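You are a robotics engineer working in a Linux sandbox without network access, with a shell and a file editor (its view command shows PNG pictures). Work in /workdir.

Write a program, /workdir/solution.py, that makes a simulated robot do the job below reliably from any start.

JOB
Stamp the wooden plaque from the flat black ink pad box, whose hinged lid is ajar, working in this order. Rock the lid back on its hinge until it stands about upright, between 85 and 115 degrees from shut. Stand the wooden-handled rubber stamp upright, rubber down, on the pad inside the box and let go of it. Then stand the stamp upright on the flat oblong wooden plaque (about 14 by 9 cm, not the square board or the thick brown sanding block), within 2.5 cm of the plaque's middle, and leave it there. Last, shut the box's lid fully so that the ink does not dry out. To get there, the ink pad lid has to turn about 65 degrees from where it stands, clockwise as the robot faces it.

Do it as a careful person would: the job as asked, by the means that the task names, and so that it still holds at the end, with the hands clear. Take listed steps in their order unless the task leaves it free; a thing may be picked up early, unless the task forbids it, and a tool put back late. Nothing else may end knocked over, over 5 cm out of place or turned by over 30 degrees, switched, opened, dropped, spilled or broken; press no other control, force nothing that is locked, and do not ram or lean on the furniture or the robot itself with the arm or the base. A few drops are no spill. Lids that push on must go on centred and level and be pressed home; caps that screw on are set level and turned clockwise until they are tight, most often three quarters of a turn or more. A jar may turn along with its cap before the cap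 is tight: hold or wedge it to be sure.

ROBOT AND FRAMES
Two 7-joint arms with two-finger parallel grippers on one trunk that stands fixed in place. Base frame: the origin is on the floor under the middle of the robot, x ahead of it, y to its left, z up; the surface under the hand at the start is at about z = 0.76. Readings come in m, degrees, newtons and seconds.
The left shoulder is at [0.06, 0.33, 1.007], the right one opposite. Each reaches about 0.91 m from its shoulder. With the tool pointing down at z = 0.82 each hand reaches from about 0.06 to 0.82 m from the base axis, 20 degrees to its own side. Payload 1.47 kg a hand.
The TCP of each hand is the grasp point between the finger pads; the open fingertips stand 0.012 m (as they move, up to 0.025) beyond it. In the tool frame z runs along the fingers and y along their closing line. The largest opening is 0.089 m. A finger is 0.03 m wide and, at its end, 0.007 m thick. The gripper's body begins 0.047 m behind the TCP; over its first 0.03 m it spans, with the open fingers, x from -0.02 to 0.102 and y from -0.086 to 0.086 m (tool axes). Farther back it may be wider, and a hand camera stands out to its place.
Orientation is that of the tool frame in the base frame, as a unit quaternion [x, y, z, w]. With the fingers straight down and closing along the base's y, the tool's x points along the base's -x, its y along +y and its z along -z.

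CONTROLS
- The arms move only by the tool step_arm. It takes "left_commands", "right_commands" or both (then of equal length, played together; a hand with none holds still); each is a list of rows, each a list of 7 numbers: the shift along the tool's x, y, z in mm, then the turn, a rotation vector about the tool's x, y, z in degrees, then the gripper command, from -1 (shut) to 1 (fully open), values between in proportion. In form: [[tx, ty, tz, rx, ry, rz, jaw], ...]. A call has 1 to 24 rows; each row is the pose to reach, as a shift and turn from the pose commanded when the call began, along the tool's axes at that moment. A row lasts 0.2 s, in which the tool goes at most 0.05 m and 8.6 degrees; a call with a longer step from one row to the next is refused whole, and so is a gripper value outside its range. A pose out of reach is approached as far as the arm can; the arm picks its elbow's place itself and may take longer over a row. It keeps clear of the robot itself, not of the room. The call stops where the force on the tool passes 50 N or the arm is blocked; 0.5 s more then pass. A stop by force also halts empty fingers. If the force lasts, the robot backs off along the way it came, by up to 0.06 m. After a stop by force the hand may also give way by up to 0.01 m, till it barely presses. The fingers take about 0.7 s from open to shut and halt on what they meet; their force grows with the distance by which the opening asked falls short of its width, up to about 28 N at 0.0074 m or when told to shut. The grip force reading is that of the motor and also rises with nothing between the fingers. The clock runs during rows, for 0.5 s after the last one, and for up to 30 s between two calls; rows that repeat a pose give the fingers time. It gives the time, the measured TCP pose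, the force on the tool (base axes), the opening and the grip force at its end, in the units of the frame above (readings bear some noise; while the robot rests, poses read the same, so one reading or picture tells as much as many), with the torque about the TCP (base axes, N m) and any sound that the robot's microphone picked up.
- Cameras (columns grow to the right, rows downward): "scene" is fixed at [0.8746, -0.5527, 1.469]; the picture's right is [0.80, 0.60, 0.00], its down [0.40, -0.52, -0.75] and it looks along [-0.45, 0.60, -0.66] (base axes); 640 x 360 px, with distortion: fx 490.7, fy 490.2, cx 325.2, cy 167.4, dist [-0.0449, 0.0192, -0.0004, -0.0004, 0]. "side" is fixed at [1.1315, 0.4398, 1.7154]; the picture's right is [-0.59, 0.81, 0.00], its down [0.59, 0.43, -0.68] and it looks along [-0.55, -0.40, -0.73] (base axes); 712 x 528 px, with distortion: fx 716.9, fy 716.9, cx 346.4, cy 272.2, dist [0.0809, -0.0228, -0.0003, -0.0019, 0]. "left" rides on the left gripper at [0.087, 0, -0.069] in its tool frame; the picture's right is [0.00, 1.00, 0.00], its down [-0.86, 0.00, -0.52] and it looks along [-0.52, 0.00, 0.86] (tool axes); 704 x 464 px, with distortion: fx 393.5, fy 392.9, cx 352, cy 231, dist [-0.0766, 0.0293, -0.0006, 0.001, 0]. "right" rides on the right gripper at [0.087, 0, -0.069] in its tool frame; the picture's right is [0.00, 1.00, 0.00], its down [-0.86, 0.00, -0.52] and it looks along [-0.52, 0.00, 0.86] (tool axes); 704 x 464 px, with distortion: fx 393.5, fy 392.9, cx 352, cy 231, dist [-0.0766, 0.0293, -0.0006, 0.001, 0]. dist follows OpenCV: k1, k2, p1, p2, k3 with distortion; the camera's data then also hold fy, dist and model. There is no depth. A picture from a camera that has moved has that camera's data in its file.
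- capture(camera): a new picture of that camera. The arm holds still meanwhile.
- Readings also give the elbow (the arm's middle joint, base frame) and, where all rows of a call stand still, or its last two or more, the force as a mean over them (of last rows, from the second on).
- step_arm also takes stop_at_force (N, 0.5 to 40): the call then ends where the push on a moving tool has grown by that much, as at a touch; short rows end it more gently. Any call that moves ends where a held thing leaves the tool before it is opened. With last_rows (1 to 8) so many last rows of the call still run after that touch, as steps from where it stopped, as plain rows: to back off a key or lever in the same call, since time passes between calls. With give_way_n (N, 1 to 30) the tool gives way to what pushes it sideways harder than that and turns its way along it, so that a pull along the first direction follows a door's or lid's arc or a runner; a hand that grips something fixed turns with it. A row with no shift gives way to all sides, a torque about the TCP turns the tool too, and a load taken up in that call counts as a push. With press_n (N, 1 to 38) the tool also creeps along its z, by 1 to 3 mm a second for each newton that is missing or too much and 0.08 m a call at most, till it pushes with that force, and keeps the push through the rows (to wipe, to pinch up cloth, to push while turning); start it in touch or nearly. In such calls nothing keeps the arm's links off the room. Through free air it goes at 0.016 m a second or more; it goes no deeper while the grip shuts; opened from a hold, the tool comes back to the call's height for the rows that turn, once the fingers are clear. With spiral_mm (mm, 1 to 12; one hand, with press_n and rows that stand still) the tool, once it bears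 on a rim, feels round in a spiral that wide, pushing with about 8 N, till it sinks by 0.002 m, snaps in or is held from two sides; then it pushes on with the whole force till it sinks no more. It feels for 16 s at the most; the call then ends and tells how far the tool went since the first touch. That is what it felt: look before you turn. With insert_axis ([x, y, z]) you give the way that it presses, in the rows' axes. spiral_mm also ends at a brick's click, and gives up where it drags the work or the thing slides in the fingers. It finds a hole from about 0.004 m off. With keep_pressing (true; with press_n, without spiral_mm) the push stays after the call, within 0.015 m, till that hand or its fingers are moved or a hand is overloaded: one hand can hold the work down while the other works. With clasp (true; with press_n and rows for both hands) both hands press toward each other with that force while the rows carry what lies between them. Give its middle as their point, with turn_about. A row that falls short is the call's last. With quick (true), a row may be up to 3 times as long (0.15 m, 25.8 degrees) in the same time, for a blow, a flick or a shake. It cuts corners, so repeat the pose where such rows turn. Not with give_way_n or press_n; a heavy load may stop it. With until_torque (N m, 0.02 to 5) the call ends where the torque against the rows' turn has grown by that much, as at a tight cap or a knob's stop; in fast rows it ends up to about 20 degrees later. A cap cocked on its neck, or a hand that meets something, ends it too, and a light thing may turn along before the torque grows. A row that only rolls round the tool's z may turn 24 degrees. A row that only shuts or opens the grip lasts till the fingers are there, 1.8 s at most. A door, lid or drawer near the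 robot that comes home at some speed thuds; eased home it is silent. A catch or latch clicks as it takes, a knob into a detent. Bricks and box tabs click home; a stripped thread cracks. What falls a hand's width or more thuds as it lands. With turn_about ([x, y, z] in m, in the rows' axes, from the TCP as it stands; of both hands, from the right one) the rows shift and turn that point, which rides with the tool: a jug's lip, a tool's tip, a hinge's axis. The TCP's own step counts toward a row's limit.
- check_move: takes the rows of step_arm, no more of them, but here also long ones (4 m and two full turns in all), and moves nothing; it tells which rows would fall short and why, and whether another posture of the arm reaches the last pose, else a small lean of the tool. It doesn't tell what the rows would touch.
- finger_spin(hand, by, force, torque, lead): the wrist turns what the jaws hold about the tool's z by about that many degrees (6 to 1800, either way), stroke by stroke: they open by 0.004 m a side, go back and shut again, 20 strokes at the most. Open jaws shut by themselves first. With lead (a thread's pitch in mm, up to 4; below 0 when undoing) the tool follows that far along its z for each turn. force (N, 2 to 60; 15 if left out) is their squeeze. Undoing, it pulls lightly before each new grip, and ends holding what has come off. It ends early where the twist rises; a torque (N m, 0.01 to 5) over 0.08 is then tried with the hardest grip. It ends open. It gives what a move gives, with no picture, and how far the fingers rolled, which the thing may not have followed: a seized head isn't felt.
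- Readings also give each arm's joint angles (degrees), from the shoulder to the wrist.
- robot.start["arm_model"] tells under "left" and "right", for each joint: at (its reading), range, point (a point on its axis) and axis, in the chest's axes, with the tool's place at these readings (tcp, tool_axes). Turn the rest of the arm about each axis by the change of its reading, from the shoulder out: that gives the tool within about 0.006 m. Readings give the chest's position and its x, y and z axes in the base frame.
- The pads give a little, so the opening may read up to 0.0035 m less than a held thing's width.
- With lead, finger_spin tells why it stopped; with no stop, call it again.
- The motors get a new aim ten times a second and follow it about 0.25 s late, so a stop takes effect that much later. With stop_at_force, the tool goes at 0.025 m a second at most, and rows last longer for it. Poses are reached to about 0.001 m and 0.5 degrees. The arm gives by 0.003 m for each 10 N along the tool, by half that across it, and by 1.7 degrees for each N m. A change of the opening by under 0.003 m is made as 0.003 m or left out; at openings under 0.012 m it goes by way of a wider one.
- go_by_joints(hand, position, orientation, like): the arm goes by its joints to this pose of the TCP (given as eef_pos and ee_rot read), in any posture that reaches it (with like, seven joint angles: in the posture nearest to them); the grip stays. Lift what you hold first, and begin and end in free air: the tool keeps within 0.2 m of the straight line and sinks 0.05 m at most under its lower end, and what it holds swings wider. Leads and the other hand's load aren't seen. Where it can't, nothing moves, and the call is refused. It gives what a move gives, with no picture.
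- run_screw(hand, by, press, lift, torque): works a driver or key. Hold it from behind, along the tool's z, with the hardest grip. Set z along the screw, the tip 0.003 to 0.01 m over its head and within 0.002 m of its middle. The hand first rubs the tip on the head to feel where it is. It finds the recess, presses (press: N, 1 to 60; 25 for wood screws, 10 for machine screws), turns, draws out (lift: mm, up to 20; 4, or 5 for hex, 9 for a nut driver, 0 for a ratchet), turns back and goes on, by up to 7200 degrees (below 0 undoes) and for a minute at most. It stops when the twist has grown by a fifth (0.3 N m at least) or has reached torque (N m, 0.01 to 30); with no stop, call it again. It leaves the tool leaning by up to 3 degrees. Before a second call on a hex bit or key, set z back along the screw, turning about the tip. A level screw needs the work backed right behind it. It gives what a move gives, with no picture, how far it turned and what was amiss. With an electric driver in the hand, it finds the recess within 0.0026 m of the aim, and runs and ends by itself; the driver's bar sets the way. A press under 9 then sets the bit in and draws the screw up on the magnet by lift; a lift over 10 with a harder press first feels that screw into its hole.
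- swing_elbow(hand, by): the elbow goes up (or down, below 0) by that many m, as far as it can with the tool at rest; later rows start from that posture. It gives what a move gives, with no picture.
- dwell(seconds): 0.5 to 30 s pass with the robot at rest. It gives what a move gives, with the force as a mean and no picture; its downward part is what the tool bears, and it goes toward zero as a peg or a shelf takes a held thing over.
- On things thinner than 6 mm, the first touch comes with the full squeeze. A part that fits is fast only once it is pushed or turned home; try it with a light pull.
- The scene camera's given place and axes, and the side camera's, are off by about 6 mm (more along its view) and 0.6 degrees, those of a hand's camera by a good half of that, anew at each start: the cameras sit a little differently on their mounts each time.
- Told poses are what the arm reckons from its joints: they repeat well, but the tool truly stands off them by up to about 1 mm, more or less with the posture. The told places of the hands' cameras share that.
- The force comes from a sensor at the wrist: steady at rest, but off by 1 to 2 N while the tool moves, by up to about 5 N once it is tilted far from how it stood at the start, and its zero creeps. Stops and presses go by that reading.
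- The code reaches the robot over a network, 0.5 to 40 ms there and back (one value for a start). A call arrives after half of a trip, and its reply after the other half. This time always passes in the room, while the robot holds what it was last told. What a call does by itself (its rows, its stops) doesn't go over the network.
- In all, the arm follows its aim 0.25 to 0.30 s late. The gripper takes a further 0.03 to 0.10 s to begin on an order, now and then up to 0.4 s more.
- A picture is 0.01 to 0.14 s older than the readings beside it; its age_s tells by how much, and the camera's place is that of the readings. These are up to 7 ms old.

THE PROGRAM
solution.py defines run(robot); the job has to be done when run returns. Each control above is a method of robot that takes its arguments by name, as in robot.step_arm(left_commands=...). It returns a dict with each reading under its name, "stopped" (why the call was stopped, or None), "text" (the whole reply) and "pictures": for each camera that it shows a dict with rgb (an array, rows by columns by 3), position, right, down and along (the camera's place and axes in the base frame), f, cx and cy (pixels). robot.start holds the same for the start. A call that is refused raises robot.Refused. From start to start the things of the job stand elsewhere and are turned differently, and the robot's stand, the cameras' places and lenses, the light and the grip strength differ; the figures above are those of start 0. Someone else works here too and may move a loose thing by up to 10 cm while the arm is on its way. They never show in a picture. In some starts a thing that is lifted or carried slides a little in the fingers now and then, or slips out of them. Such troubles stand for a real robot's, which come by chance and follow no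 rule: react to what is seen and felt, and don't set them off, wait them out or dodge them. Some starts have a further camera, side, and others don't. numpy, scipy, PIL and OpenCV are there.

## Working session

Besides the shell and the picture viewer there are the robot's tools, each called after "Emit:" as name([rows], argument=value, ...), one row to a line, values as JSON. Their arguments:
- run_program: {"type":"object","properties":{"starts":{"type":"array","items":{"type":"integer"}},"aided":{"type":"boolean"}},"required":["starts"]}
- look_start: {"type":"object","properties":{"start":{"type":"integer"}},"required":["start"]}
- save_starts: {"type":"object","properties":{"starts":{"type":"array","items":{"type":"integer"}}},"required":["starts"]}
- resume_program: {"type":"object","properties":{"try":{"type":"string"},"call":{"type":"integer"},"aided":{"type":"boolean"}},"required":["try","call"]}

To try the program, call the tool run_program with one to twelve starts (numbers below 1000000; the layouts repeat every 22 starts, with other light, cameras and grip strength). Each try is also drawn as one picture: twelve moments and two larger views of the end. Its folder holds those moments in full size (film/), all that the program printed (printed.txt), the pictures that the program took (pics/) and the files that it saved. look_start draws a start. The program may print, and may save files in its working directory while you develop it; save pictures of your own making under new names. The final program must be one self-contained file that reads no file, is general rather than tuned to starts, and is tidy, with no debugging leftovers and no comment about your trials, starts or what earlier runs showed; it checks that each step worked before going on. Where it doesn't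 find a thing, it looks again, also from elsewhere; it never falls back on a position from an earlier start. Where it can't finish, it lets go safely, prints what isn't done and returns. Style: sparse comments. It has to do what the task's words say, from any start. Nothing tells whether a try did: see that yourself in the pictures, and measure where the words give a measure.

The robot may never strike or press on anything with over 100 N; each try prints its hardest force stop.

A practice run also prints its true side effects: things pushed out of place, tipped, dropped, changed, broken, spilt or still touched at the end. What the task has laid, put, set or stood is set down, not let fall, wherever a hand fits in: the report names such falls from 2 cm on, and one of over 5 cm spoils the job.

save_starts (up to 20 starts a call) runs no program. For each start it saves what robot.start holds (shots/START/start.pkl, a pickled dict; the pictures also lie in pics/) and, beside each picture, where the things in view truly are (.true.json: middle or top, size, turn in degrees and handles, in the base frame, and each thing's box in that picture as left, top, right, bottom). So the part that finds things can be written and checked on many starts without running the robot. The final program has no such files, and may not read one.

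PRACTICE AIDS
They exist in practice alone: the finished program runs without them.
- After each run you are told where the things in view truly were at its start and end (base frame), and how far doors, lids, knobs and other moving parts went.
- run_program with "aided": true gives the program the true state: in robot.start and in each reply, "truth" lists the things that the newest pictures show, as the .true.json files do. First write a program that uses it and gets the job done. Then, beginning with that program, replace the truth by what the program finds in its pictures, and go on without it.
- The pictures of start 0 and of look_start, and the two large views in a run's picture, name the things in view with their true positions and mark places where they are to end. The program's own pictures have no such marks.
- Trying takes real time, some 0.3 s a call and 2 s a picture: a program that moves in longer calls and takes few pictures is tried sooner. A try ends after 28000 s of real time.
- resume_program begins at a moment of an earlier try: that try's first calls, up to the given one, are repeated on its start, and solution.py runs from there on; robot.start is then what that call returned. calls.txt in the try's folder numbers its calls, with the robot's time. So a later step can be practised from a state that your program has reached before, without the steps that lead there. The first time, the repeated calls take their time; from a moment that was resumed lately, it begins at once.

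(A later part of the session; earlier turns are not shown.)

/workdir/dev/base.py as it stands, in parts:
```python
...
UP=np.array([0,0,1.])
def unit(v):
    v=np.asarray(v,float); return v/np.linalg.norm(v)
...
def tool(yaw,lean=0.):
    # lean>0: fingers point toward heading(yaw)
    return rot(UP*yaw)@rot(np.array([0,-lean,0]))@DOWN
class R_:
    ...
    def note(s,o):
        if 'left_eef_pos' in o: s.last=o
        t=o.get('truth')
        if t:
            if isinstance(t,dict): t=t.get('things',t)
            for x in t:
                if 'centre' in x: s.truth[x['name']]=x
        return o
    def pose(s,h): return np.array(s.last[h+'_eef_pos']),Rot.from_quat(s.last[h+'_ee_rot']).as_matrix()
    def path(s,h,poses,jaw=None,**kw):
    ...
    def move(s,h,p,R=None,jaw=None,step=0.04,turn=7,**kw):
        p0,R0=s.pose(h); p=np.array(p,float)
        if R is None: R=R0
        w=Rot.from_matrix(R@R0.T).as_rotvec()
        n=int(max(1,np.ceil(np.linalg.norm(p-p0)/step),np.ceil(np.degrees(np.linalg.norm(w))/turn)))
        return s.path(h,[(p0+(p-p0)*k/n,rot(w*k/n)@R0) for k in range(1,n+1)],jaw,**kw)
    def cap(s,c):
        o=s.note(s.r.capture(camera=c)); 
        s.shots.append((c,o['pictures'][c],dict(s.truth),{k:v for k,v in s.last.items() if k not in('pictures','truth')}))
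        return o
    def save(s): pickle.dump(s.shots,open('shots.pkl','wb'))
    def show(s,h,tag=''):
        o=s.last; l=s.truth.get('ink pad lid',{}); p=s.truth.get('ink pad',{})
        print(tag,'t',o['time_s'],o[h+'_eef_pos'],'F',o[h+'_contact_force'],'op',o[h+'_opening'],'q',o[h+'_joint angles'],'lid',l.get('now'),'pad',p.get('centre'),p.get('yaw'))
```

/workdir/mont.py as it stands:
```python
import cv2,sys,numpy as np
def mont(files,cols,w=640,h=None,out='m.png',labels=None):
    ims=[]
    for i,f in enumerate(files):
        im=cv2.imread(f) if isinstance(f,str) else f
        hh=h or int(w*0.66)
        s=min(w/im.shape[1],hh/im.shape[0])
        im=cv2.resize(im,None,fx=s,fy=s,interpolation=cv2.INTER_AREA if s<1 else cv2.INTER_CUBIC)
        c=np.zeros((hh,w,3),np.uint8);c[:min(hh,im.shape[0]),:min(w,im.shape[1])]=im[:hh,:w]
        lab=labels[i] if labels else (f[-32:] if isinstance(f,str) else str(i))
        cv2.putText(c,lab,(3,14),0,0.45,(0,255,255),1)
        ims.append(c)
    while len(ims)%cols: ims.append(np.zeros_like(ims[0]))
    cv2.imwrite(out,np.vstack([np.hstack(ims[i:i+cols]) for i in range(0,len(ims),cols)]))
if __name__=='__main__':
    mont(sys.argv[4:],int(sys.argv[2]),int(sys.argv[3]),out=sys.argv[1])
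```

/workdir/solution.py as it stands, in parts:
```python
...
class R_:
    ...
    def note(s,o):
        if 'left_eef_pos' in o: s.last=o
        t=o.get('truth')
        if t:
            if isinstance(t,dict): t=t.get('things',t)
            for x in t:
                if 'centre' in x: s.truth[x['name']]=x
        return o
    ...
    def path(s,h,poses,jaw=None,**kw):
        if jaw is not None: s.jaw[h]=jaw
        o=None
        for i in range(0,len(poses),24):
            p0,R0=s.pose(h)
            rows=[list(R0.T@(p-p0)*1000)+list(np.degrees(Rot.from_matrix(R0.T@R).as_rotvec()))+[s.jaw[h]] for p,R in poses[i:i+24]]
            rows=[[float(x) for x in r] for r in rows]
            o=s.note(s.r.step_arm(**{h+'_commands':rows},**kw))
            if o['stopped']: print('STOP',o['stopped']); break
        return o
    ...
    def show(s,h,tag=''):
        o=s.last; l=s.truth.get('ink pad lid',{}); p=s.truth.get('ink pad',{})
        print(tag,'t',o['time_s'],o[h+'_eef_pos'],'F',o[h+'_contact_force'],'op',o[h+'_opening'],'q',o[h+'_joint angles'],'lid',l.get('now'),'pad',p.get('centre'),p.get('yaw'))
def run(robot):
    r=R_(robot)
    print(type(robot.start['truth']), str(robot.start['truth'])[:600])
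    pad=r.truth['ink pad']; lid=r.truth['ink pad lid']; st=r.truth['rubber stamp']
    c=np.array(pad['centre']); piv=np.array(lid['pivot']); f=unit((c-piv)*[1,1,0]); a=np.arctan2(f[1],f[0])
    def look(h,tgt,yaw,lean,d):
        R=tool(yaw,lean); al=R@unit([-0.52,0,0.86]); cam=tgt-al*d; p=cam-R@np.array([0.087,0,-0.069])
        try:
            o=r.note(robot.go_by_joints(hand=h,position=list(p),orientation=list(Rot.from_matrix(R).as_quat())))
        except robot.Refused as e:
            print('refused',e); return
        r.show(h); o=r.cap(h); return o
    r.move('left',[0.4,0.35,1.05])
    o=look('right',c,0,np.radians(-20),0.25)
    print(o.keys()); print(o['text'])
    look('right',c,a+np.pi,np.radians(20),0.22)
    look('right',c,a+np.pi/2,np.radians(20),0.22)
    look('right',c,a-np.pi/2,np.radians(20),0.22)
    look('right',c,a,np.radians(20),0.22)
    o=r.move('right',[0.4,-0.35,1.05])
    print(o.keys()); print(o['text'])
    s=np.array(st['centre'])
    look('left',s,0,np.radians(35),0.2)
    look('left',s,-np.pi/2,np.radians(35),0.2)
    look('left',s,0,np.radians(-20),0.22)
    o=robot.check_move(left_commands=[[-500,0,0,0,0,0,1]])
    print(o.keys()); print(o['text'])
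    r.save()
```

View /workdir/m.png

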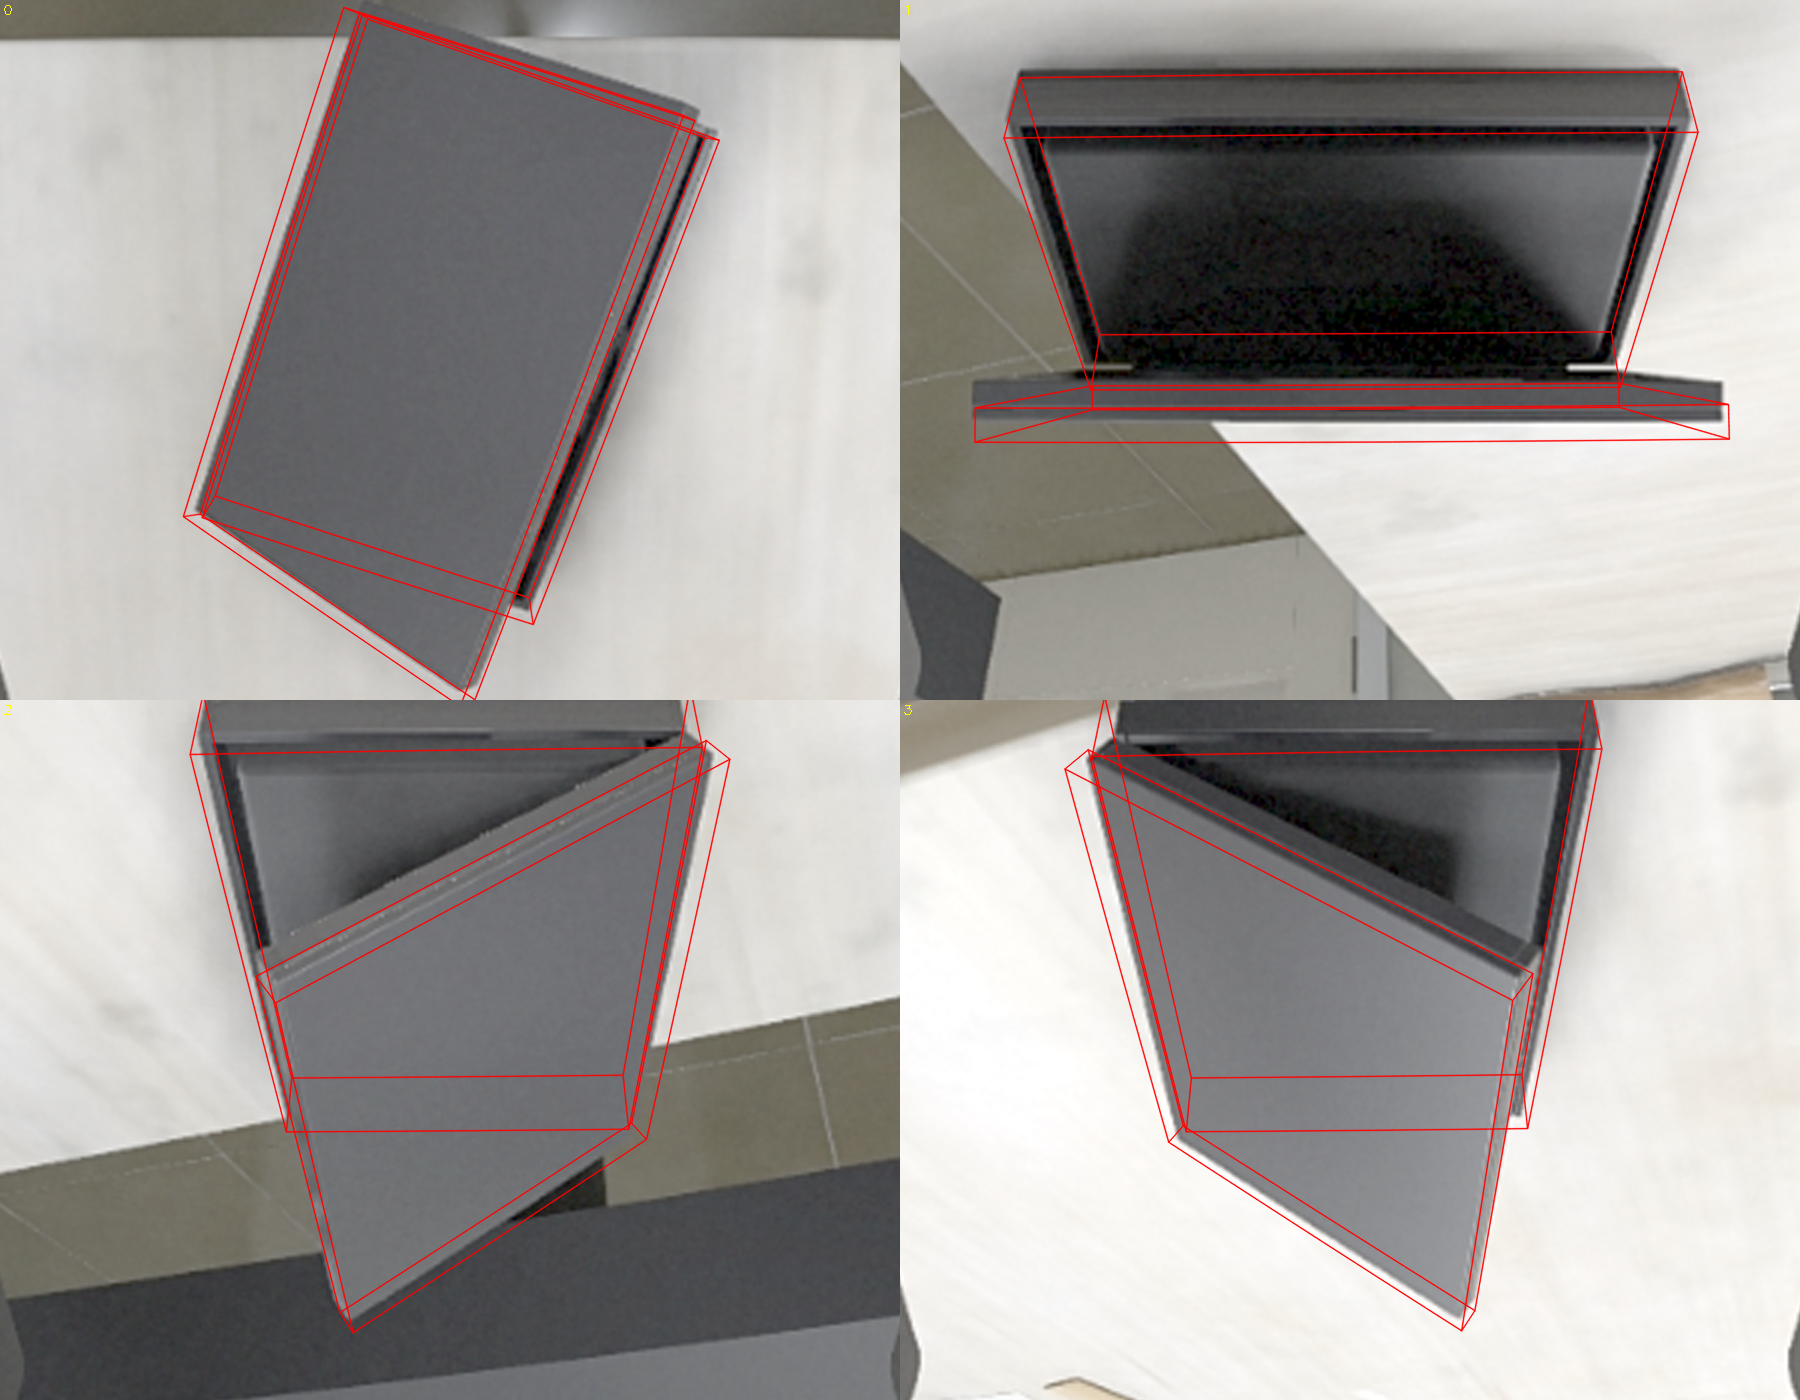

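View /workdir/m2.png

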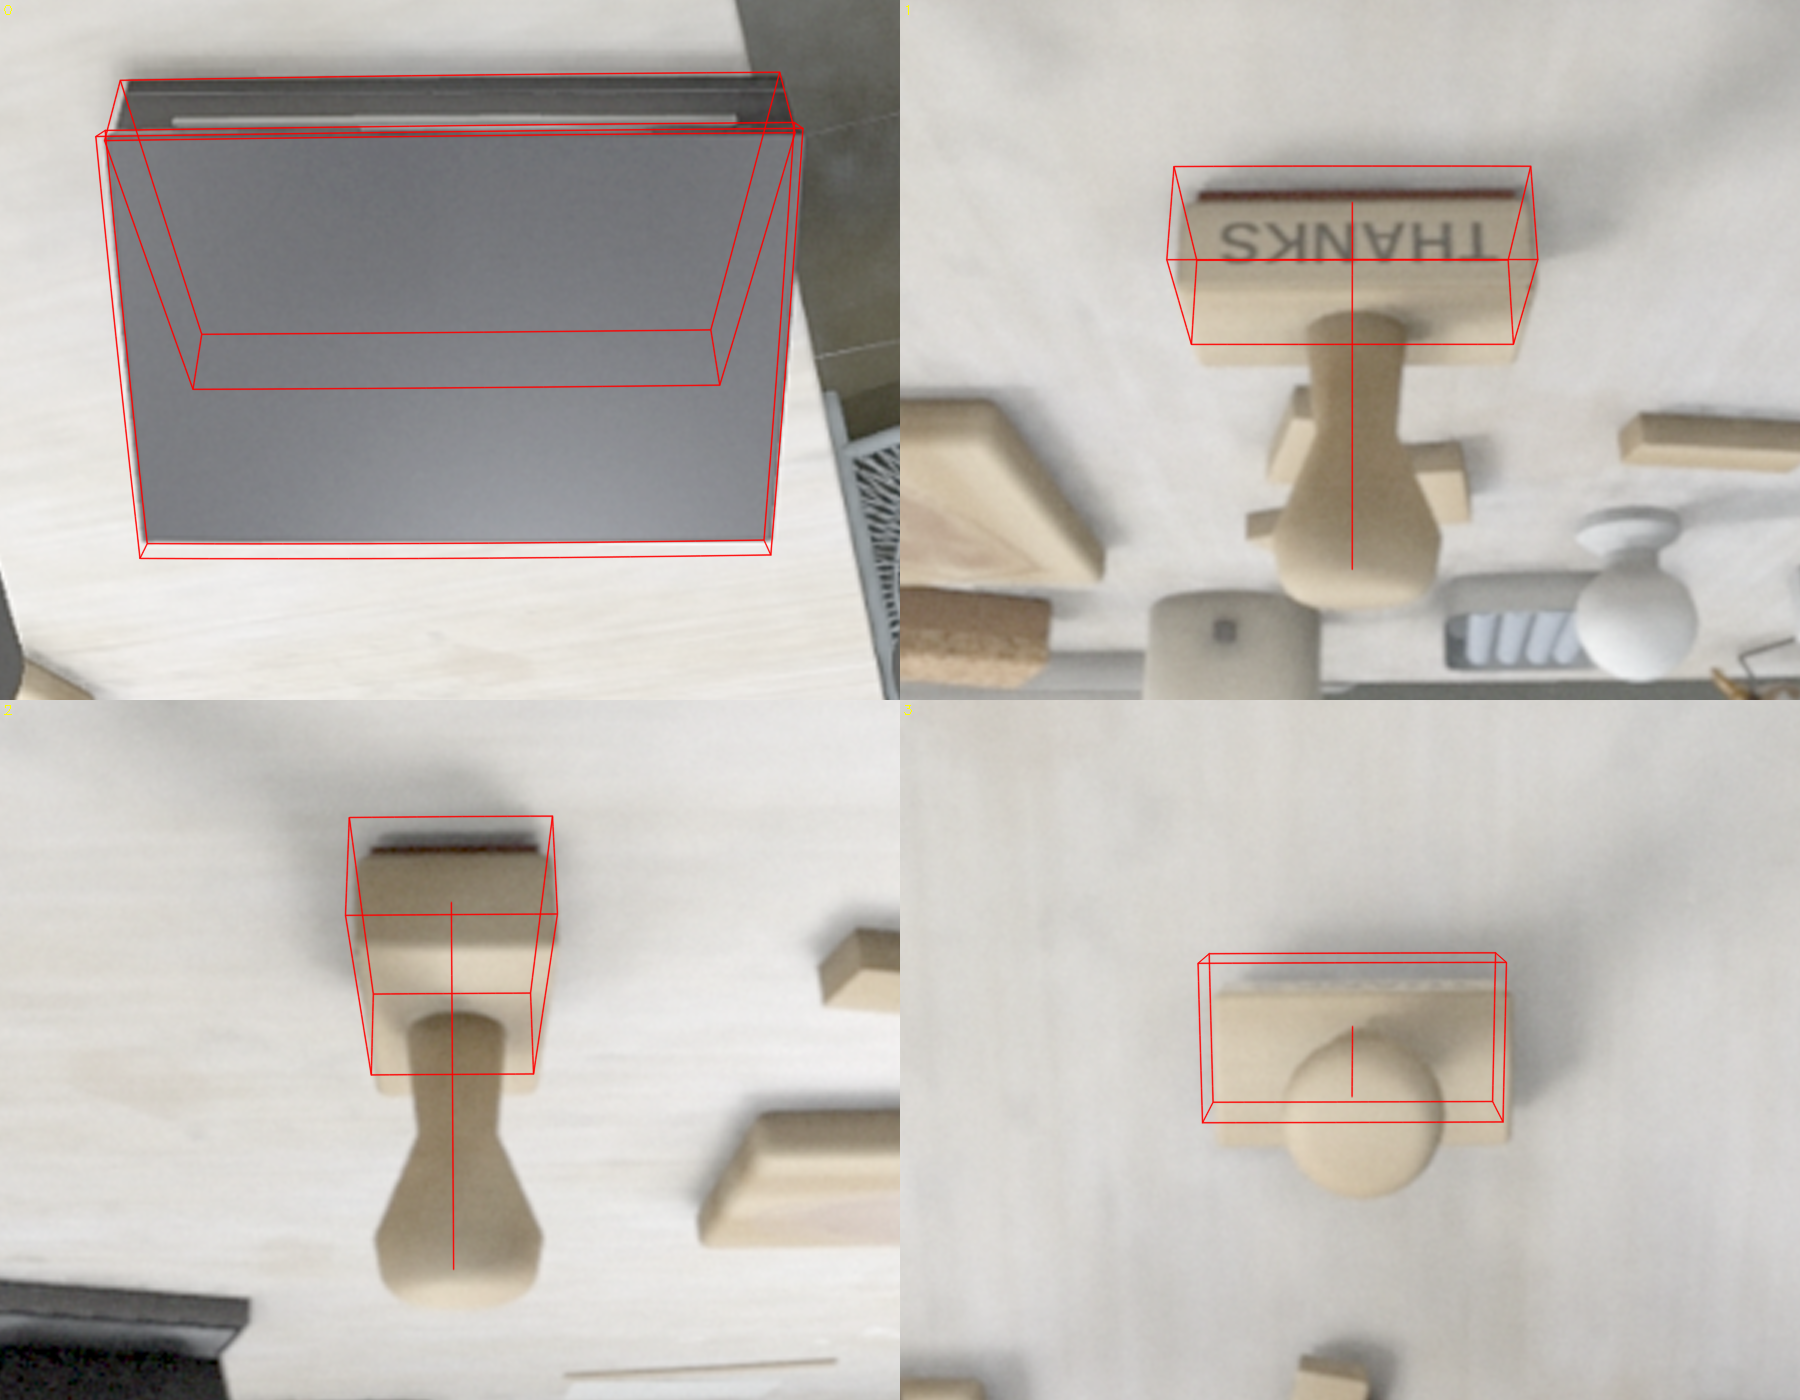

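```bash
cd /workdir; cat > dev/e2.py <<'E'
def run(robot):
    r=R_(robot)
    pad=r.truth['ink pad']; lid=r.truth['ink pad lid']; st=r.truth['rubber stamp']
    c=np.array(pad['centre']); piv=np.array(lid['pivot']); f=unit((c-piv)*[1,1,0]); a=np.arctan2(f[1],f[0])
    h='right'
    r.move('left',[0.4,0.35,1.05])
    lean=np.radians(0)
    R=tool(a+np.pi,lean)
    def edge(th,rad=0.073): 
        th=np.radians(th); return piv+rad*(f*np.cos(th)+UP*np.sin(th))
    def tcp(e,gap=0,depth=0.008): # edge point lies on the -x face, depth behind the TCP
        return e+R@np.array([0.015+gap,0,depth])
    p=tcp(edge(34.8),0.008,-0.01)
    r.move(h,r.pose(h)[0],jaw=-1)
    r.note(robot.go_by_joints(hand=h,position=list(p+UP*0.08),orientation=list(Rot.from_matrix(R).as_quat())))
    r.show(h)
    o=r.move(h,p,R); r.show(h); print(o['pictures'].keys()); r.cap(h)
    o=r.move(h,tcp(edge(34.8),0.002,-0.01),R); r.show(h)
    for t0 in range(35,100,10):
        r.path(h,[(tcp(edge(t),0,-0.01),R) for t in np.linspace(t0,min(100,t0+10),5)[1:]])
        r.show(h,'pre'); r.cap(h); r.show(h,t0+10)
    r.move(h,r.pose(h)[0]+f*0.02); r.move(h,r.pose(h)[0]+UP*0.08); r.cap(h); r.cap('scene'); r.show(h)
    r.save()
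E
cat dev/base.py dev/e2.py > solution.py
```

```text
(no output)
```

Emit:
run_program(starts=[9], aided=true)

```text
start 9: the program ran to its end; ended at 23 s after 24 calls; force stops 0; side effects: none; picture: runs/004_start9/film.png
truly, at the start (base frame, m): ink pad lid middle [0.591, -0.102, 0.797], turned to 34.8 degrees (shut 0.0, open 180.0); rubber stamp middle [0.541, 0.187, 0.794], turned -90.0 degrees; ink pad middle [0.586, -0.108, 0.767], turned -37.0 degrees; wooden plaque top [0.75, 0.02, 0.774], turned 0.0 degrees; small wooden block middle [0.7, 0.14, 0.765], turned -12.0 degrees; small wooden block middle [0.705, 0.245, 0.765], turned 80.0 degrees; paint brush middle [0.5, -0.45, 0.767], turned 0.0 degrees; small wooden block middle [0.738, 0.175, 0.765], turned 8.0 degrees; wooden finial middle [0.79, 0.24, 0.785], turned 0.0 degrees; stir stick middle [0.738, -0.328, 0.761], turned 14.0 degrees; small wooden block middle [0.795, 0.135, 0.765], turned 30.0 degrees; wooden plaque middle [0.75, 0.02, 0.767], turned 0.0 degrees; index card middle [0.735, -0.406, 0.76], turned 0.0 degrees; square base board middle [0.5, -0.55, 0.766], turned 0.0 degrees; spring clamp middle [0.732, -0.504, 0.773], turned 21.0 degrees; battery candle button middle [0.876, 0.1, 0.778], slid to -0.0 (shut 0.0, open 0.003)
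truly, at the end (base frame, m): ink pad lid middle [0.616, -0.068, 0.808], turned to 93.6 degrees (shut 0.0, open 180.0); rubber stamp middle [0.541, 0.187, 0.794], turned -90.0 degrees; ink pad middle [0.591, -0.102, 0.767], turned -37.0 degrees; wooden plaque top [0.75, 0.02, 0.774], turned 0.0 degrees; wooden plaque middle [0.75, 0.02, 0.767], turned 0.0 degrees; small wooden block middle [0.7, 0.14, 0.765], turned -12.0 degrees; stir stick middle [0.738, -0.328, 0.761], turned 14.0 degrees; lid middle [0.895, -0.17, 0.832], turned -90.0 degrees; chalk paint jar middle [0.895, -0.17, 0.798], turned -90.0 degrees; sanding block middle [0.898, -0.035, 0.775], turned 64.0 degrees; small wooden block middle [0.795, 0.135, 0.765], turned 30.0 degrees; small wooden block middle [0.738, 0.175, 0.765], turned 8.0 degrees; battery candle button middle [0.876, 0.1, 0.778], slid to -0.0 (shut 0.0, open 0.003); index card middle [0.735, -0.406, 0.76], turned 0.0 degrees; small wooden block middle [0.705, 0.245, 0.765], turned 80.0 degrees; paint brush middle [0.5, -0.45, 0.767], turned 0.0 degrees
truly, parts that move: ink pad lid turns from 0 (shut) to 180 (open) degrees: 34.8 at the start, 34.8 to 93.6 on the way, 93.6 at the end; battery candle button slides from 0 (shut) to 3 (open) mm: -0 at the start, -0 to -0 on the way, -0 at the end
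1, 110.8, 40.6, 55.0, 120.2] lid 34.8 pad [0.586, -0.108, 0.767] -37.0
dict_keys([])
 t 11.2 [0.5606, -0.1415, 0.8237] F [-0.2, 0.0, 0.0] op 0.0 q [72.2, 38.6, -58.7, 110.4, 41.0, 54.3, 119.9] lid 34.8 pad [0.586, -0.108, 0.767] -37.0
pre t 12.6 [0.5671, -0.1332, 0.8342] F [-0.2, 0.0, 0.2] op 0.0 q [71.4, 39.3, -58.7, 107.0, 39.9, 57.3, 122.0] lid 39.7 pad [0.588, -0.105, 0.767] -37.0
45 t 12.6 [0.5671, -0.1332, 0.8342] F [-0.2, 0.0, 0.2] op 0.0 q [71.4, 39.3, -58.7, 107.0, 39.9, 57.3, 122.0] lid 39.7 pad [0.588, -0.105, 0.767] -37.0
pre t 14.0 [0.5725, -0.1256, 0.841] F [-0.2, 0.1, 0.0] op 0.0 q [70.8, 39.8, -58.5, 104.7, 39.5, 58.8, 123.1] lid 46.1 pad [0.59, -0.102, 0.767] -37.0
55 t 14.0 [0.5725, -0.1256, 0.841] F [-0.2, 0.1, 0.0] op 0.0 q [70.8, 39.8, -58.5, 104.7, 39.5, 58.8, 123.1] lid 46.1 pad [0.59, -0.102, 0.767] -37.0
pre t 15.4 [0.5794, -0.1165, 0.8481] F [-0.1, 0.0, 0.0] op 0.0 q [70.0, 40.5, -58.1, 101.9, 39.2, 60.6, 124.3] lid 57.1 pad [0.591, -0.102, 0.767] -37.0
65 t 15.4 [0.5794, -0.1165, 0.8481] F [-0.1, 0.0, 0.0] op 0.0 q [70.0, 40.5, -58.1, 101.9, 39.2, 60.6, 124.3] lid 57.1 pad [0.591, -0.102, 0.767] -37.0
pre t 16.9 [0.5868, -0.1065, 0.8529] F [-0.1, 0.1, 0.1] op 0.0 q [68.8, 41.7, -57.3, 98.7, 39.2, 62.2, 125.5] lid 68.3 pad [0.591, -0.102, 0.767] -37.0
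75 t 16.9 [0.5868, -0.1065, 0.8529] F [-0.1, 0.1, 0.1] op 0.0 q [68.8, 41.7, -57.3, 98.7, 39.2, 62.2, 125.5] lid 68.3 pad [0.591, -0.102, 0.767] -37.0
pre t 18.3 [0.5945, -0.0975, 0.8543] F [0.0, 0.0, 0.0] op 0.0 q [67.4, 43.1, -56.4, 95.6, 39.4, 63.5, 126.4] lid 78.1 pad [0.591, -0.102, 0.767] -37.0
85 t 18.3 [0.5945, -0.0975, 0.8543] F [0.0, 0.0, 0.0] op 0.0 q [67.4, 43.1, -56.4, 95.6, 39.4, 63.5, 126.4] lid 78.1 pad [0.591, -0.102, 0.767] -37.0
pre t 19.7 [0.6014, -0.087, 0.855] F [-0.1, -0.1, 0.1] op 0.0 q [66.1, 44.3, -55.3, 92.9, 39.9, 64.3, 127.2] lid 88.1 pad [0.591, -0.102, 0.767] -37.0
95 t 19.7 [0.6014, -0.087, 0.855] F [-0.1, -0.1, 0.1] op 0.0 q [66.1, 44.3, -55.3, 92.9, 39.9, 64.3, 127.2] lid 88.1 pad [0.591, -0.102, 0.767] -37.0
pre t 21.1 [0.6055, -0.0817, 0.8545] F [0.1, 0.1, 0.0] op 0.0 q [65.8, 45.4, -55.0, 91.2, 39.7, 64.7, 128.2] lid 93.5 pad [0.591, -0.102, 0.767] -37.0
105 t 21.1 [0.6055, -0.0817, 0.8545] F [0.1, 0.1, 0.0] op 0.0 q [65.8, 45.4, -55.0, 91.2, 39.7, 64.7, 128.2] lid 93.5 pad [0.591, -0.102, 0.767] -37.0
 t 22.9 [0.594, -0.0982, 0.935] F [-0.1, 0.0, 0.2] op 0.0 q [69.5, 37.6, -61.2, 90.7, 33.8, 71.9, 129.6] lid 93.6 pad [0.591, -0.102, 0.767] -37.0
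```

```bash
cd /workdir; ls runs/004_start9/pics/*.png; python3 mont.py m.png 3 640 $(ls runs/004_start9/pics/*_right.png | sed -n '2p;4p;6p;9p;10p') $(ls runs/004_start9/pics/*_scene.png | tail -1)
```

```text
runs/004_start9/pics/000_left.png
runs/004_start9/pics/000_right.png
runs/004_start9/pics/000_scene.png
runs/004_start9/pics/000_side.png
runs/004_start9/pics/006_right.png
runs/004_start9/pics/009_right.png
runs/004_start9/pics/011_right.png
runs/004_start9/pics/014_right.png
runs/004_start9/pics/016_right.png
runs/004_start9/pics/018_right.png
runs/004_start9/pics/020_right.png
runs/004_start9/pics/023_right.png
runs/004_start9/pics/026_right.png
runs/004_start9/pics/027_scene.png
```

View /workdir/m.png

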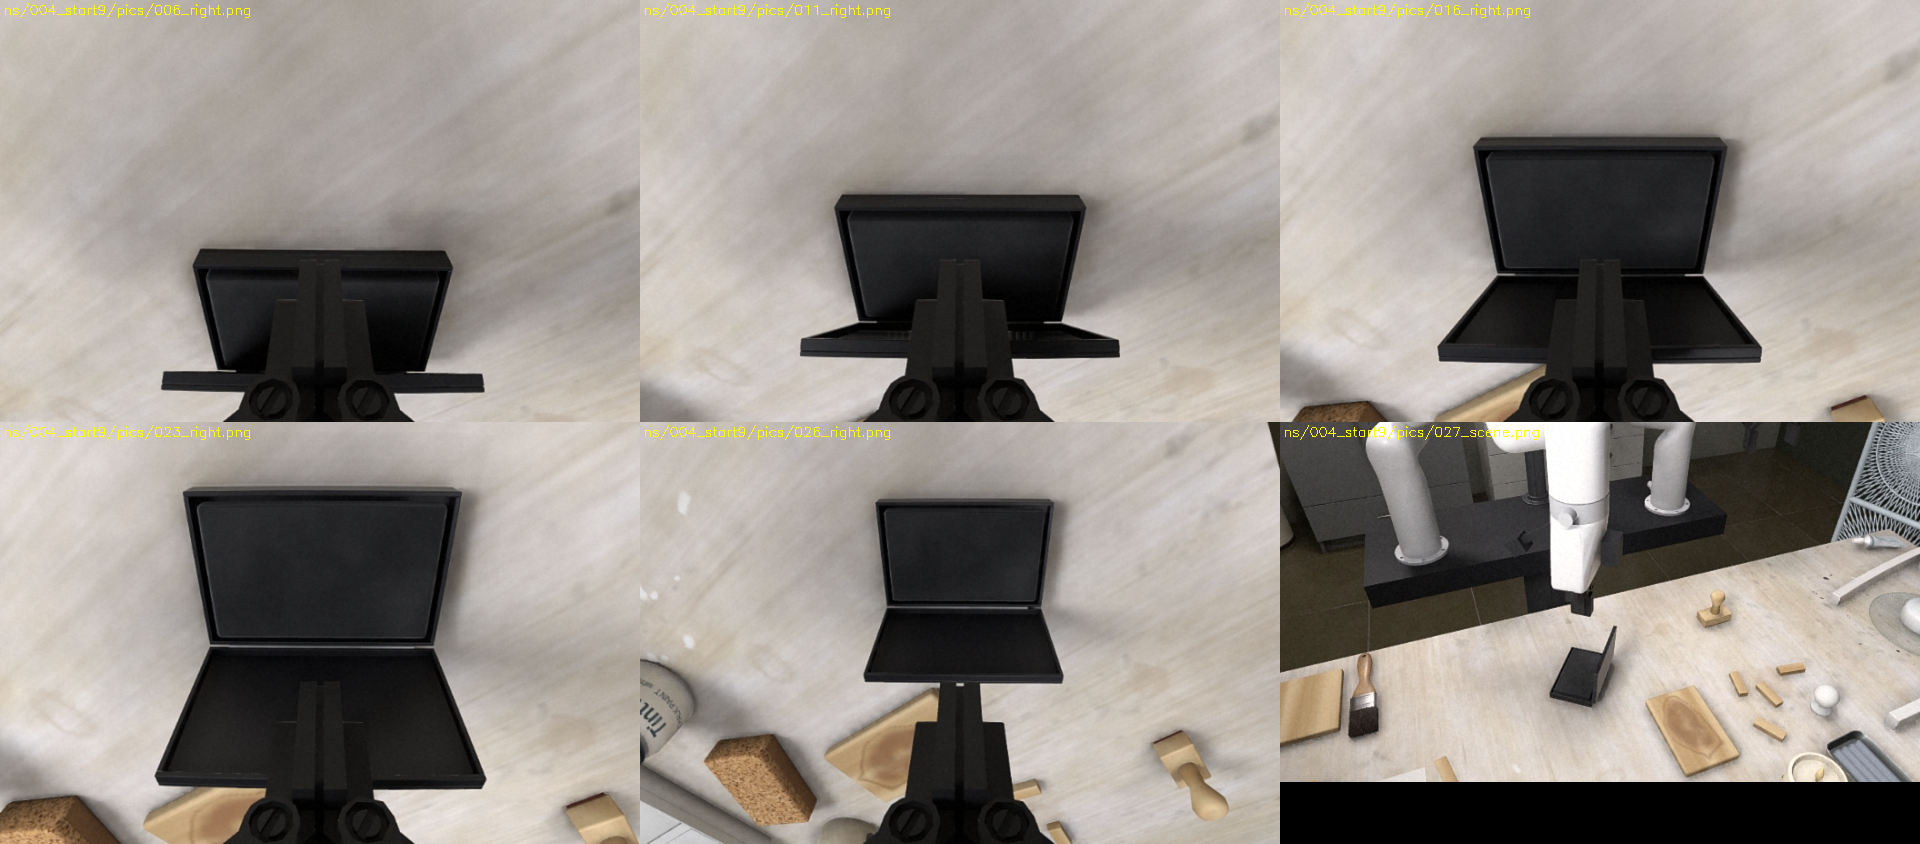

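```bash
cd /workdir; cat > dev/a_head.py <<'E'
"""Open the ink pad, ink the stamp on it, stand the stamp on the plaque and shut the pad."""
import itertools

import cv2
import numpy as np
from scipy import ndimage
from scipy.spatial.transform import Rotation

UP = np.array([0.0, 0.0, 1.0])
DEG = np.pi / 180
TABLE = 0.76


class GiveUp(Exception):
    """The job cannot be finished."""


class Setback(Exception):
    """A step went wrong; look again and retry."""


def unit(v):
    return np.asarray(v, float) / np.linalg.norm(v)


def heading(angle):
    return np.array([np.cos(angle), np.sin(angle), 0.0])


def bearing(v):
    return np.arctan2(v[1], v[0])


def turn(vector):
    return cv2.Rodrigues(np.asarray(vector, float))[0]


def turn_vector(matrix):
    return Rotation.from_matrix(matrix).as_rotvec()


def wrap(angle, period=2 * np.pi):
    return (angle + period / 2) % period - period / 2


def apart(a, b):
    return np.hypot(a[0] - b[0], a[1] - b[1])


def lattice(*axes):
    return np.array(list(itertools.product(*axes)), float)


def tool_axes(yaw, lean=0.0, side=0.0):
    """Fingers down, camera toward yaw; lean tips the fingers that way, side to its left."""
    return turn(UP * yaw) @ turn([side, 0, 0]) @ turn([0, -lean, 0]) @ np.diag([1.0, -1.0, -1.0])


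E
cat > dev/c_motion.py <<'E'
# ---------------------------------------------------------------- arms

MAX_OPENING = 0.089
TIP = 0.025
TRAVEL = TABLE + 0.17


def hand_points(opening):
    """Points on the fingers, their links and the gripper's body, in the tool frame."""
    half, tip = opening / 2, TIP - 0.013 * (opening / MAX_OPENING) ** 2
    across = (-0.015, 0, 0.015)
    parts = [lattice(across, (half, half + 0.007), np.linspace(tip - 0.021, tip, 6)),
             lattice(across, (half + 0.016,), np.linspace(tip - 0.045, tip - 0.022, 4)),
             lattice(across, (half + 0.015, half + 0.03), (tip - 0.06, tip - 0.05)),
             lattice((-0.02, 0, 0.02), np.linspace(0, 0.086, 6), (-0.047,)),
             lattice(np.linspace(0.035, 0.102, 5), (0, 0.018, 0.035), (-0.047,)),
             lattice((-0.04, 0.102), (0, 0.025, 0.05), (-0.08, -0.11))]
    points = np.vstack(parts)
    return np.vstack([points, points * [1, -1, 1]])


def clearance(points, solids):
    """Least distance of the points from blocks given as (middle, axes, half sizes)."""
    least = points[:, 2].min() - TABLE
    for middle, axes, half in solids:
        excess = np.abs((points - middle) @ axes) - half
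        distance = np.linalg.norm(np.maximum(excess, 0), axis=1) + np.minimum(excess.max(axis=1), 0)
        least = min(least, distance.min())
    return least


def crowding(poses, opening, solids, margin=0.02):
    """Cost of coming near the solids, and of the gripper's body hanging low among other things."""
    shape = hand_points(opening)
    points = np.vstack([p + shape @ R.T for p, R in poses])
    gap = clearance(points, solids)
    if gap < 0.003:
        return np.inf
    body = points[np.tile(shape[:, 2] < -0.045, len(poses)), 2].min() - TABLE
    return 3 * max(0, 1 - gap / margin) ** 2 + (max(0, 0.10 - body) / 0.03) ** 2


class Arm:
    def __init__(self, robot, name):
        self.robot, self.name = robot, name
        self.jaw = 1.0
        self.reading = robot.start
        model = robot.start["arm_model"][name]
        joints, z = np.array(model["point"]), np.array(model["tool_axes"])[2]
        self.shoulder = robot.start["chest position"] + joints[1] @ np.array(robot.start["chest axes"])
        self.span = np.linalg.norm(joints[3] - joints[1]) + np.linalg.norm(joints[5] - joints[3])
        to_tcp = model["tcp"] - joints[5]
        self.wrist_back = abs(to_tcp @ z)
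        self.wrist_aside = np.sqrt(to_tcp @ to_tcp - self.wrist_back ** 2)
        self.outward = np.sign(self.shoulder[1])

    @property
    def position(self):
        return np.array(self.reading[self.name + "_eef_pos"])

    @property
    def axes(self):
        return Rotation.from_quat(self.reading[self.name + "_ee_rot"]).as_matrix()

    @property
    def opening(self):
        return self.reading[self.name + "_opening"]

    @property
    def force(self):
        return np.array(self.reading[self.name + "_contact_force"])

    def wrist(self, p, R):
        """How far the arm has to stretch for a pose, and how far its last joint has to roll."""
        x, y, z = (p - self.wrist_back * R[:, 2] - self.shoulder) @ R
        return np.hypot(np.hypot(x, y) - self.wrist_aside, z), np.arctan2(y, x)

    def strain(self, poses):
        """Cost of holding these poses in turn; infinite if one is out of reach."""
        stretch, roll = np.array([self.wrist(p, R) for p, R in poses]).T
        spare, roll = self.span - stretch.max(), np.abs(np.unwrap(roll)).max()
        if spare < 0.012 or stretch.min() < 0.25 or roll > 155 * DEG:
            return np.inf
        return (2 * max(0, 1 - spare / 0.06) ** 2 + (max(0, roll - 90 * DEG) / (50 * DEG)) ** 2
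                + (max(0, 0.33 - stretch.min()) / 0.08) ** 2)

    def rows(self, poses):
        p0, R0 = self.position, self.axes
        return [[*map(float, (p - p0) @ R0 * 1000), *map(float, turn_vector(R0.T @ R) / DEG), self.jaw]
                for p, R in poses]

    def between(self, start, end, step=0.04, swing=7 * DEG):
        """Poses on the straight way to end, turning the way round that the last joint allows."""
        (p0, R0), (p1, R1) = start, end
        expected = (bearing(p1 - self.shoulder) - bearing(p0 - self.shoulder)
                    + self.wrist(p1, R1)[1] - self.wrist(p0, R0)[1])
        yaw = wrap(bearing(R1[:, 0]) - bearing(R0[:, 0]))
        if abs(yaw) > 20 * DEG:
            yaw = expected + wrap(yaw - expected)
        rest = turn_vector(turn(-UP * yaw) @ R1 @ R0.T)
        count = int(np.ceil(max(1, np.linalg.norm(p1 - p0) / step, (abs(yaw) + np.linalg.norm(rest)) / swing)))
        return [(p0 + (p1 - p0) * t, turn(UP * yaw * t) @ turn(rest * t) @ R0)
                for t in np.arange(1, count + 1) / count]

    def through(self, waypoints, **pace):
        poses = [(self.position, self.axes)]
        for pose in waypoints:
            poses += self.between(poses[-1], pose, **pace)
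        return poses[1:]

    def can_follow(self, waypoints):
        poses = self.through(waypoints)
        if np.isinf(self.strain(poses[-1:])):
            return False
        picks = np.unique(np.linspace(0, len(poses) - 1, 24).round().astype(int))
        reply = self.robot.check_move(**{self.name + "_commands": self.rows([poses[i] for i in picks])})
        print('   check', reply["text"][:200])
        return "row " not in str(reply.get(self.name + " hand would fall short", ""))

    def follow(self, poses, **options):
        """Returns why the move was stopped, or None."""
        for i in range(0, len(poses), 24):
            rows = self.rows(poses[i:i + 24])
            self.reading = self.robot.step_arm(**{self.name + "_commands": rows}, **options)
            if self.reading["stopped"]:
                print('   stopped', self.reading["stopped"], self.position, self.force)
                return self.reading["stopped"]
        return None

    def move(self, p, R=None, step=0.04, **options):
        return self.follow(self.through([(p, self.axes if R is None else R)], step=step), **options)

    def set_opening(self, opening):
        jaw = float(np.clip(2 * opening / MAX_OPENING - 1, -1, 1))
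        if jaw != self.jaw:
            self.jaw = jaw
            self.reading = self.robot.step_arm(**{self.name + "_commands": [[0, 0, 0, 0, 0, 0, jaw]] * 3})

    def rise(self):
        p = self.position
        if p[2] < TRAVEL - 0.005:
            self.move(np.array([p[0], p[1], TRAVEL]), step=0.03)

    def travel(self, p, R):
        """Go to a pose by way of the free air above the things on the table."""
        self.rise()
        above = np.array([p[0], p[1], max(p[2], TRAVEL)])
        if self.can_follow([(above, R)]):
            self.move(above, R)
        else:
            self.change_posture(above, R)
        self.move(p, R)
        print('   at', self.name, self.position, self.reading[self.name + '_joint angles'], np.round(self.wrist(p, R)[1] / DEG))
        if np.linalg.norm(self.position - p) > 0.006:
            raise Setback("the %s hand did not get there" % self.name)

    def change_posture(self, p, R):
        print('   by joints')
        quaternion = Rotation.from_matrix(R).as_quat().tolist()
        try:
            self.reading = self.robot.go_by_joints(hand=self.name, position=p.tolist(), orientation=quaternion)
        except self.robot.Refused:
            raise Setback("the %s hand found no way" % self.name) from None

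    def park(self):
        yaw = self.outward * 45 * DEG
        p = self.shoulder * [1, 1, 0] + 0.40 * heading(yaw) + UP * (TABLE + 0.28)
        if np.linalg.norm(self.position - p) > 0.02:
            self.travel(p, tool_axes(yaw))


E
cat > dev/e3.py <<'E'
import pickle
class B:
    def __init__(s,robot):
        s.r=robot; s.truth={}; s.shots=[]; s.note(robot.start)
    def note(s,o):
        for x in o.get('truth',[]):
            if 'centre' in x: s.truth[x['name']]=x
    def cap(s,c,arm=None):
        o=s.r.capture(camera=c); s.note(o); s.shots.append((c,o['pictures'][c],dict(s.truth),None if arm is None else {k:v for k,v in arm.reading.items() if k not in('pictures','truth')}))
    def show(s,arm,tag=''):
        s.note(arm.reading); T=s.truth
        print(tag,arm.reading['time_s'],arm.position,arm.force,arm.opening,'lid',T['ink pad lid']['now'],T['ink pad']['centre'],T['ink pad']['yaw'],'stamp',T['rubber stamp']['centre'],T['rubber stamp']['tilt'],T['rubber stamp']['yaw'], arm.reading.get('sound'))
    def box(s):
        c=np.array(s.truth['ink pad']['centre']); piv=np.array(s.truth['ink pad lid']['pivot']); f=heading((s.truth['ink pad']['yaw']-90)*DEG)
        return c,piv,f
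def touch(piv,f,th,R,side,radius):
    l=f*np.cos(th)+UP*np.sin(th); n=-f*np.sin(th)+UP*np.cos(th)
    pts=lattice((-.015,.015),(-.007,.007),np.linspace(-.02,TIP,46))@R.T
    dl=radius-(pts@l).min(); L=pts@l+dl; k=L<=0.073
    if side<0: dn=(np.where(L[k]>0.070,0,0.004)-pts[k]@n).min()
    else: dn=(0.0055-pts[k]@n).max()
    u=np.cross(f,UP)
    return piv+l*dl+n*dn-u*(R[:,2]@u)*0.015
def run(robot):
    b=B(robot); L=Arm(robot,'left'); A=Arm(robot,'right')
    L.park()
    def opn(alpha):
        c,piv,f=b.box(); th0=b.truth['ink pad lid']['now']*DEG
        R=tool_axes(bearing(-f),alpha*DEG)
        ths=np.linspace(th0,100*DEG,23)
        P=[(touch(piv,f,t,R,-1,0.058),R) for t in ths]
        p0=P[0][0]+f*0.01
        A.set_opening(0); A.travel(p0-R[:,2]*0.06,R); A.move(p0,R,step=0.015); b.show(A,'pre')
        A.follow(A.through(P[:1],step=0.004)+P[1:8]); b.show(A,'a')
        A.follow(P[8:]); b.show(A,'opened %d'%alpha)
        A.move(A.position+f*0.02); A.rise(); b.show(A,'up')
    def shut(end):
        c,piv,f=b.box(); th0=b.truth['ink pad lid']['now']*DEG
        R=tool_axes(bearing(-f),0)
        ths=np.linspace(th0,max(end,8)*DEG,24)
        P=[(touch(piv,f,t,R,1,0.05),R) for t in ths]
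        p0=P[0][0]-f*0.012
        A.set_opening(0); A.travel(p0+UP*0.06,R); A.move(p0,R,step=0.015); b.show(A,'pre')
        A.follow(A.through(P[:1],step=0.004)+P[1:]); b.show(A,'shut %d'%end)
        if end==0:
            A.move(A.position-UP*0.016,step=0.001,stop_at_force=3); b.show(A,'pressed'); print(A.reading['text'])
        A.rise(); b.show(A,'up')
    for al in (25,15,5):
        opn(al); shut(35)
    opn(20)
    st=np.array(b.truth['rubber stamp']['centre']); st[2]=TABLE
    c,piv,f=b.box()
    lean=20*DEG
    def pick(foot,R):
        p=foot+UP*0.057-R[:,2]*0.004
        A.set_opening(0.06); A.travel(p+UP*0.07,R); b.cap('right',A); A.move(p,R,step=0.015); b.cap('right',A); A.set_opening(0); b.show(A,'grip'); print(A.reading['right_grasp_force'])
        A.move(p+UP*0.1,R,step=0.015); b.show(A,'lifted'); b.cap('right',A)
    def place(foot,R):
        p=foot+UP*0.057-R[:,2]*0.004
        A.move(p+UP*0.1,R,step=0.02); b.show(A,'over'); A.move(p+UP*0.015,R,step=0.015); b.cap('right',A)
        A.move(p-UP*0.01,R,step=0.0015,stop_at_force=3); b.show(A,'down'); print(p)
        A.set_opening(0.06); b.show(A,'let go'); A.rise(); b.cap('right',A); b.cap('scene'); b.show(A,'up')
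    R=tool_axes(0,lean); pick(st,R)
    pad=c*[1,1,0]+UP*0.772
    R=tool_axes(wrap(bearing(f),np.pi),lean); place(pad,R)
    pad=np.array(b.truth['rubber stamp']['centre'])-UP*0.034
    pick(pad,R)
    place(np.array([0.75,0.02,0.774]),tool_axes(0,30*DEG) if 0 else tool_axes(bearing(np.array([0.75,0.02,0])-A.shoulder),lean))
    shut(0); b.cap('right',A)
    pickle.dump(b.shots,open('shots.pkl','wb'))
E
cat dev/a_head.py dev/c_motion.py dev/e3.py > solution.py
```

```text
(no output)
```

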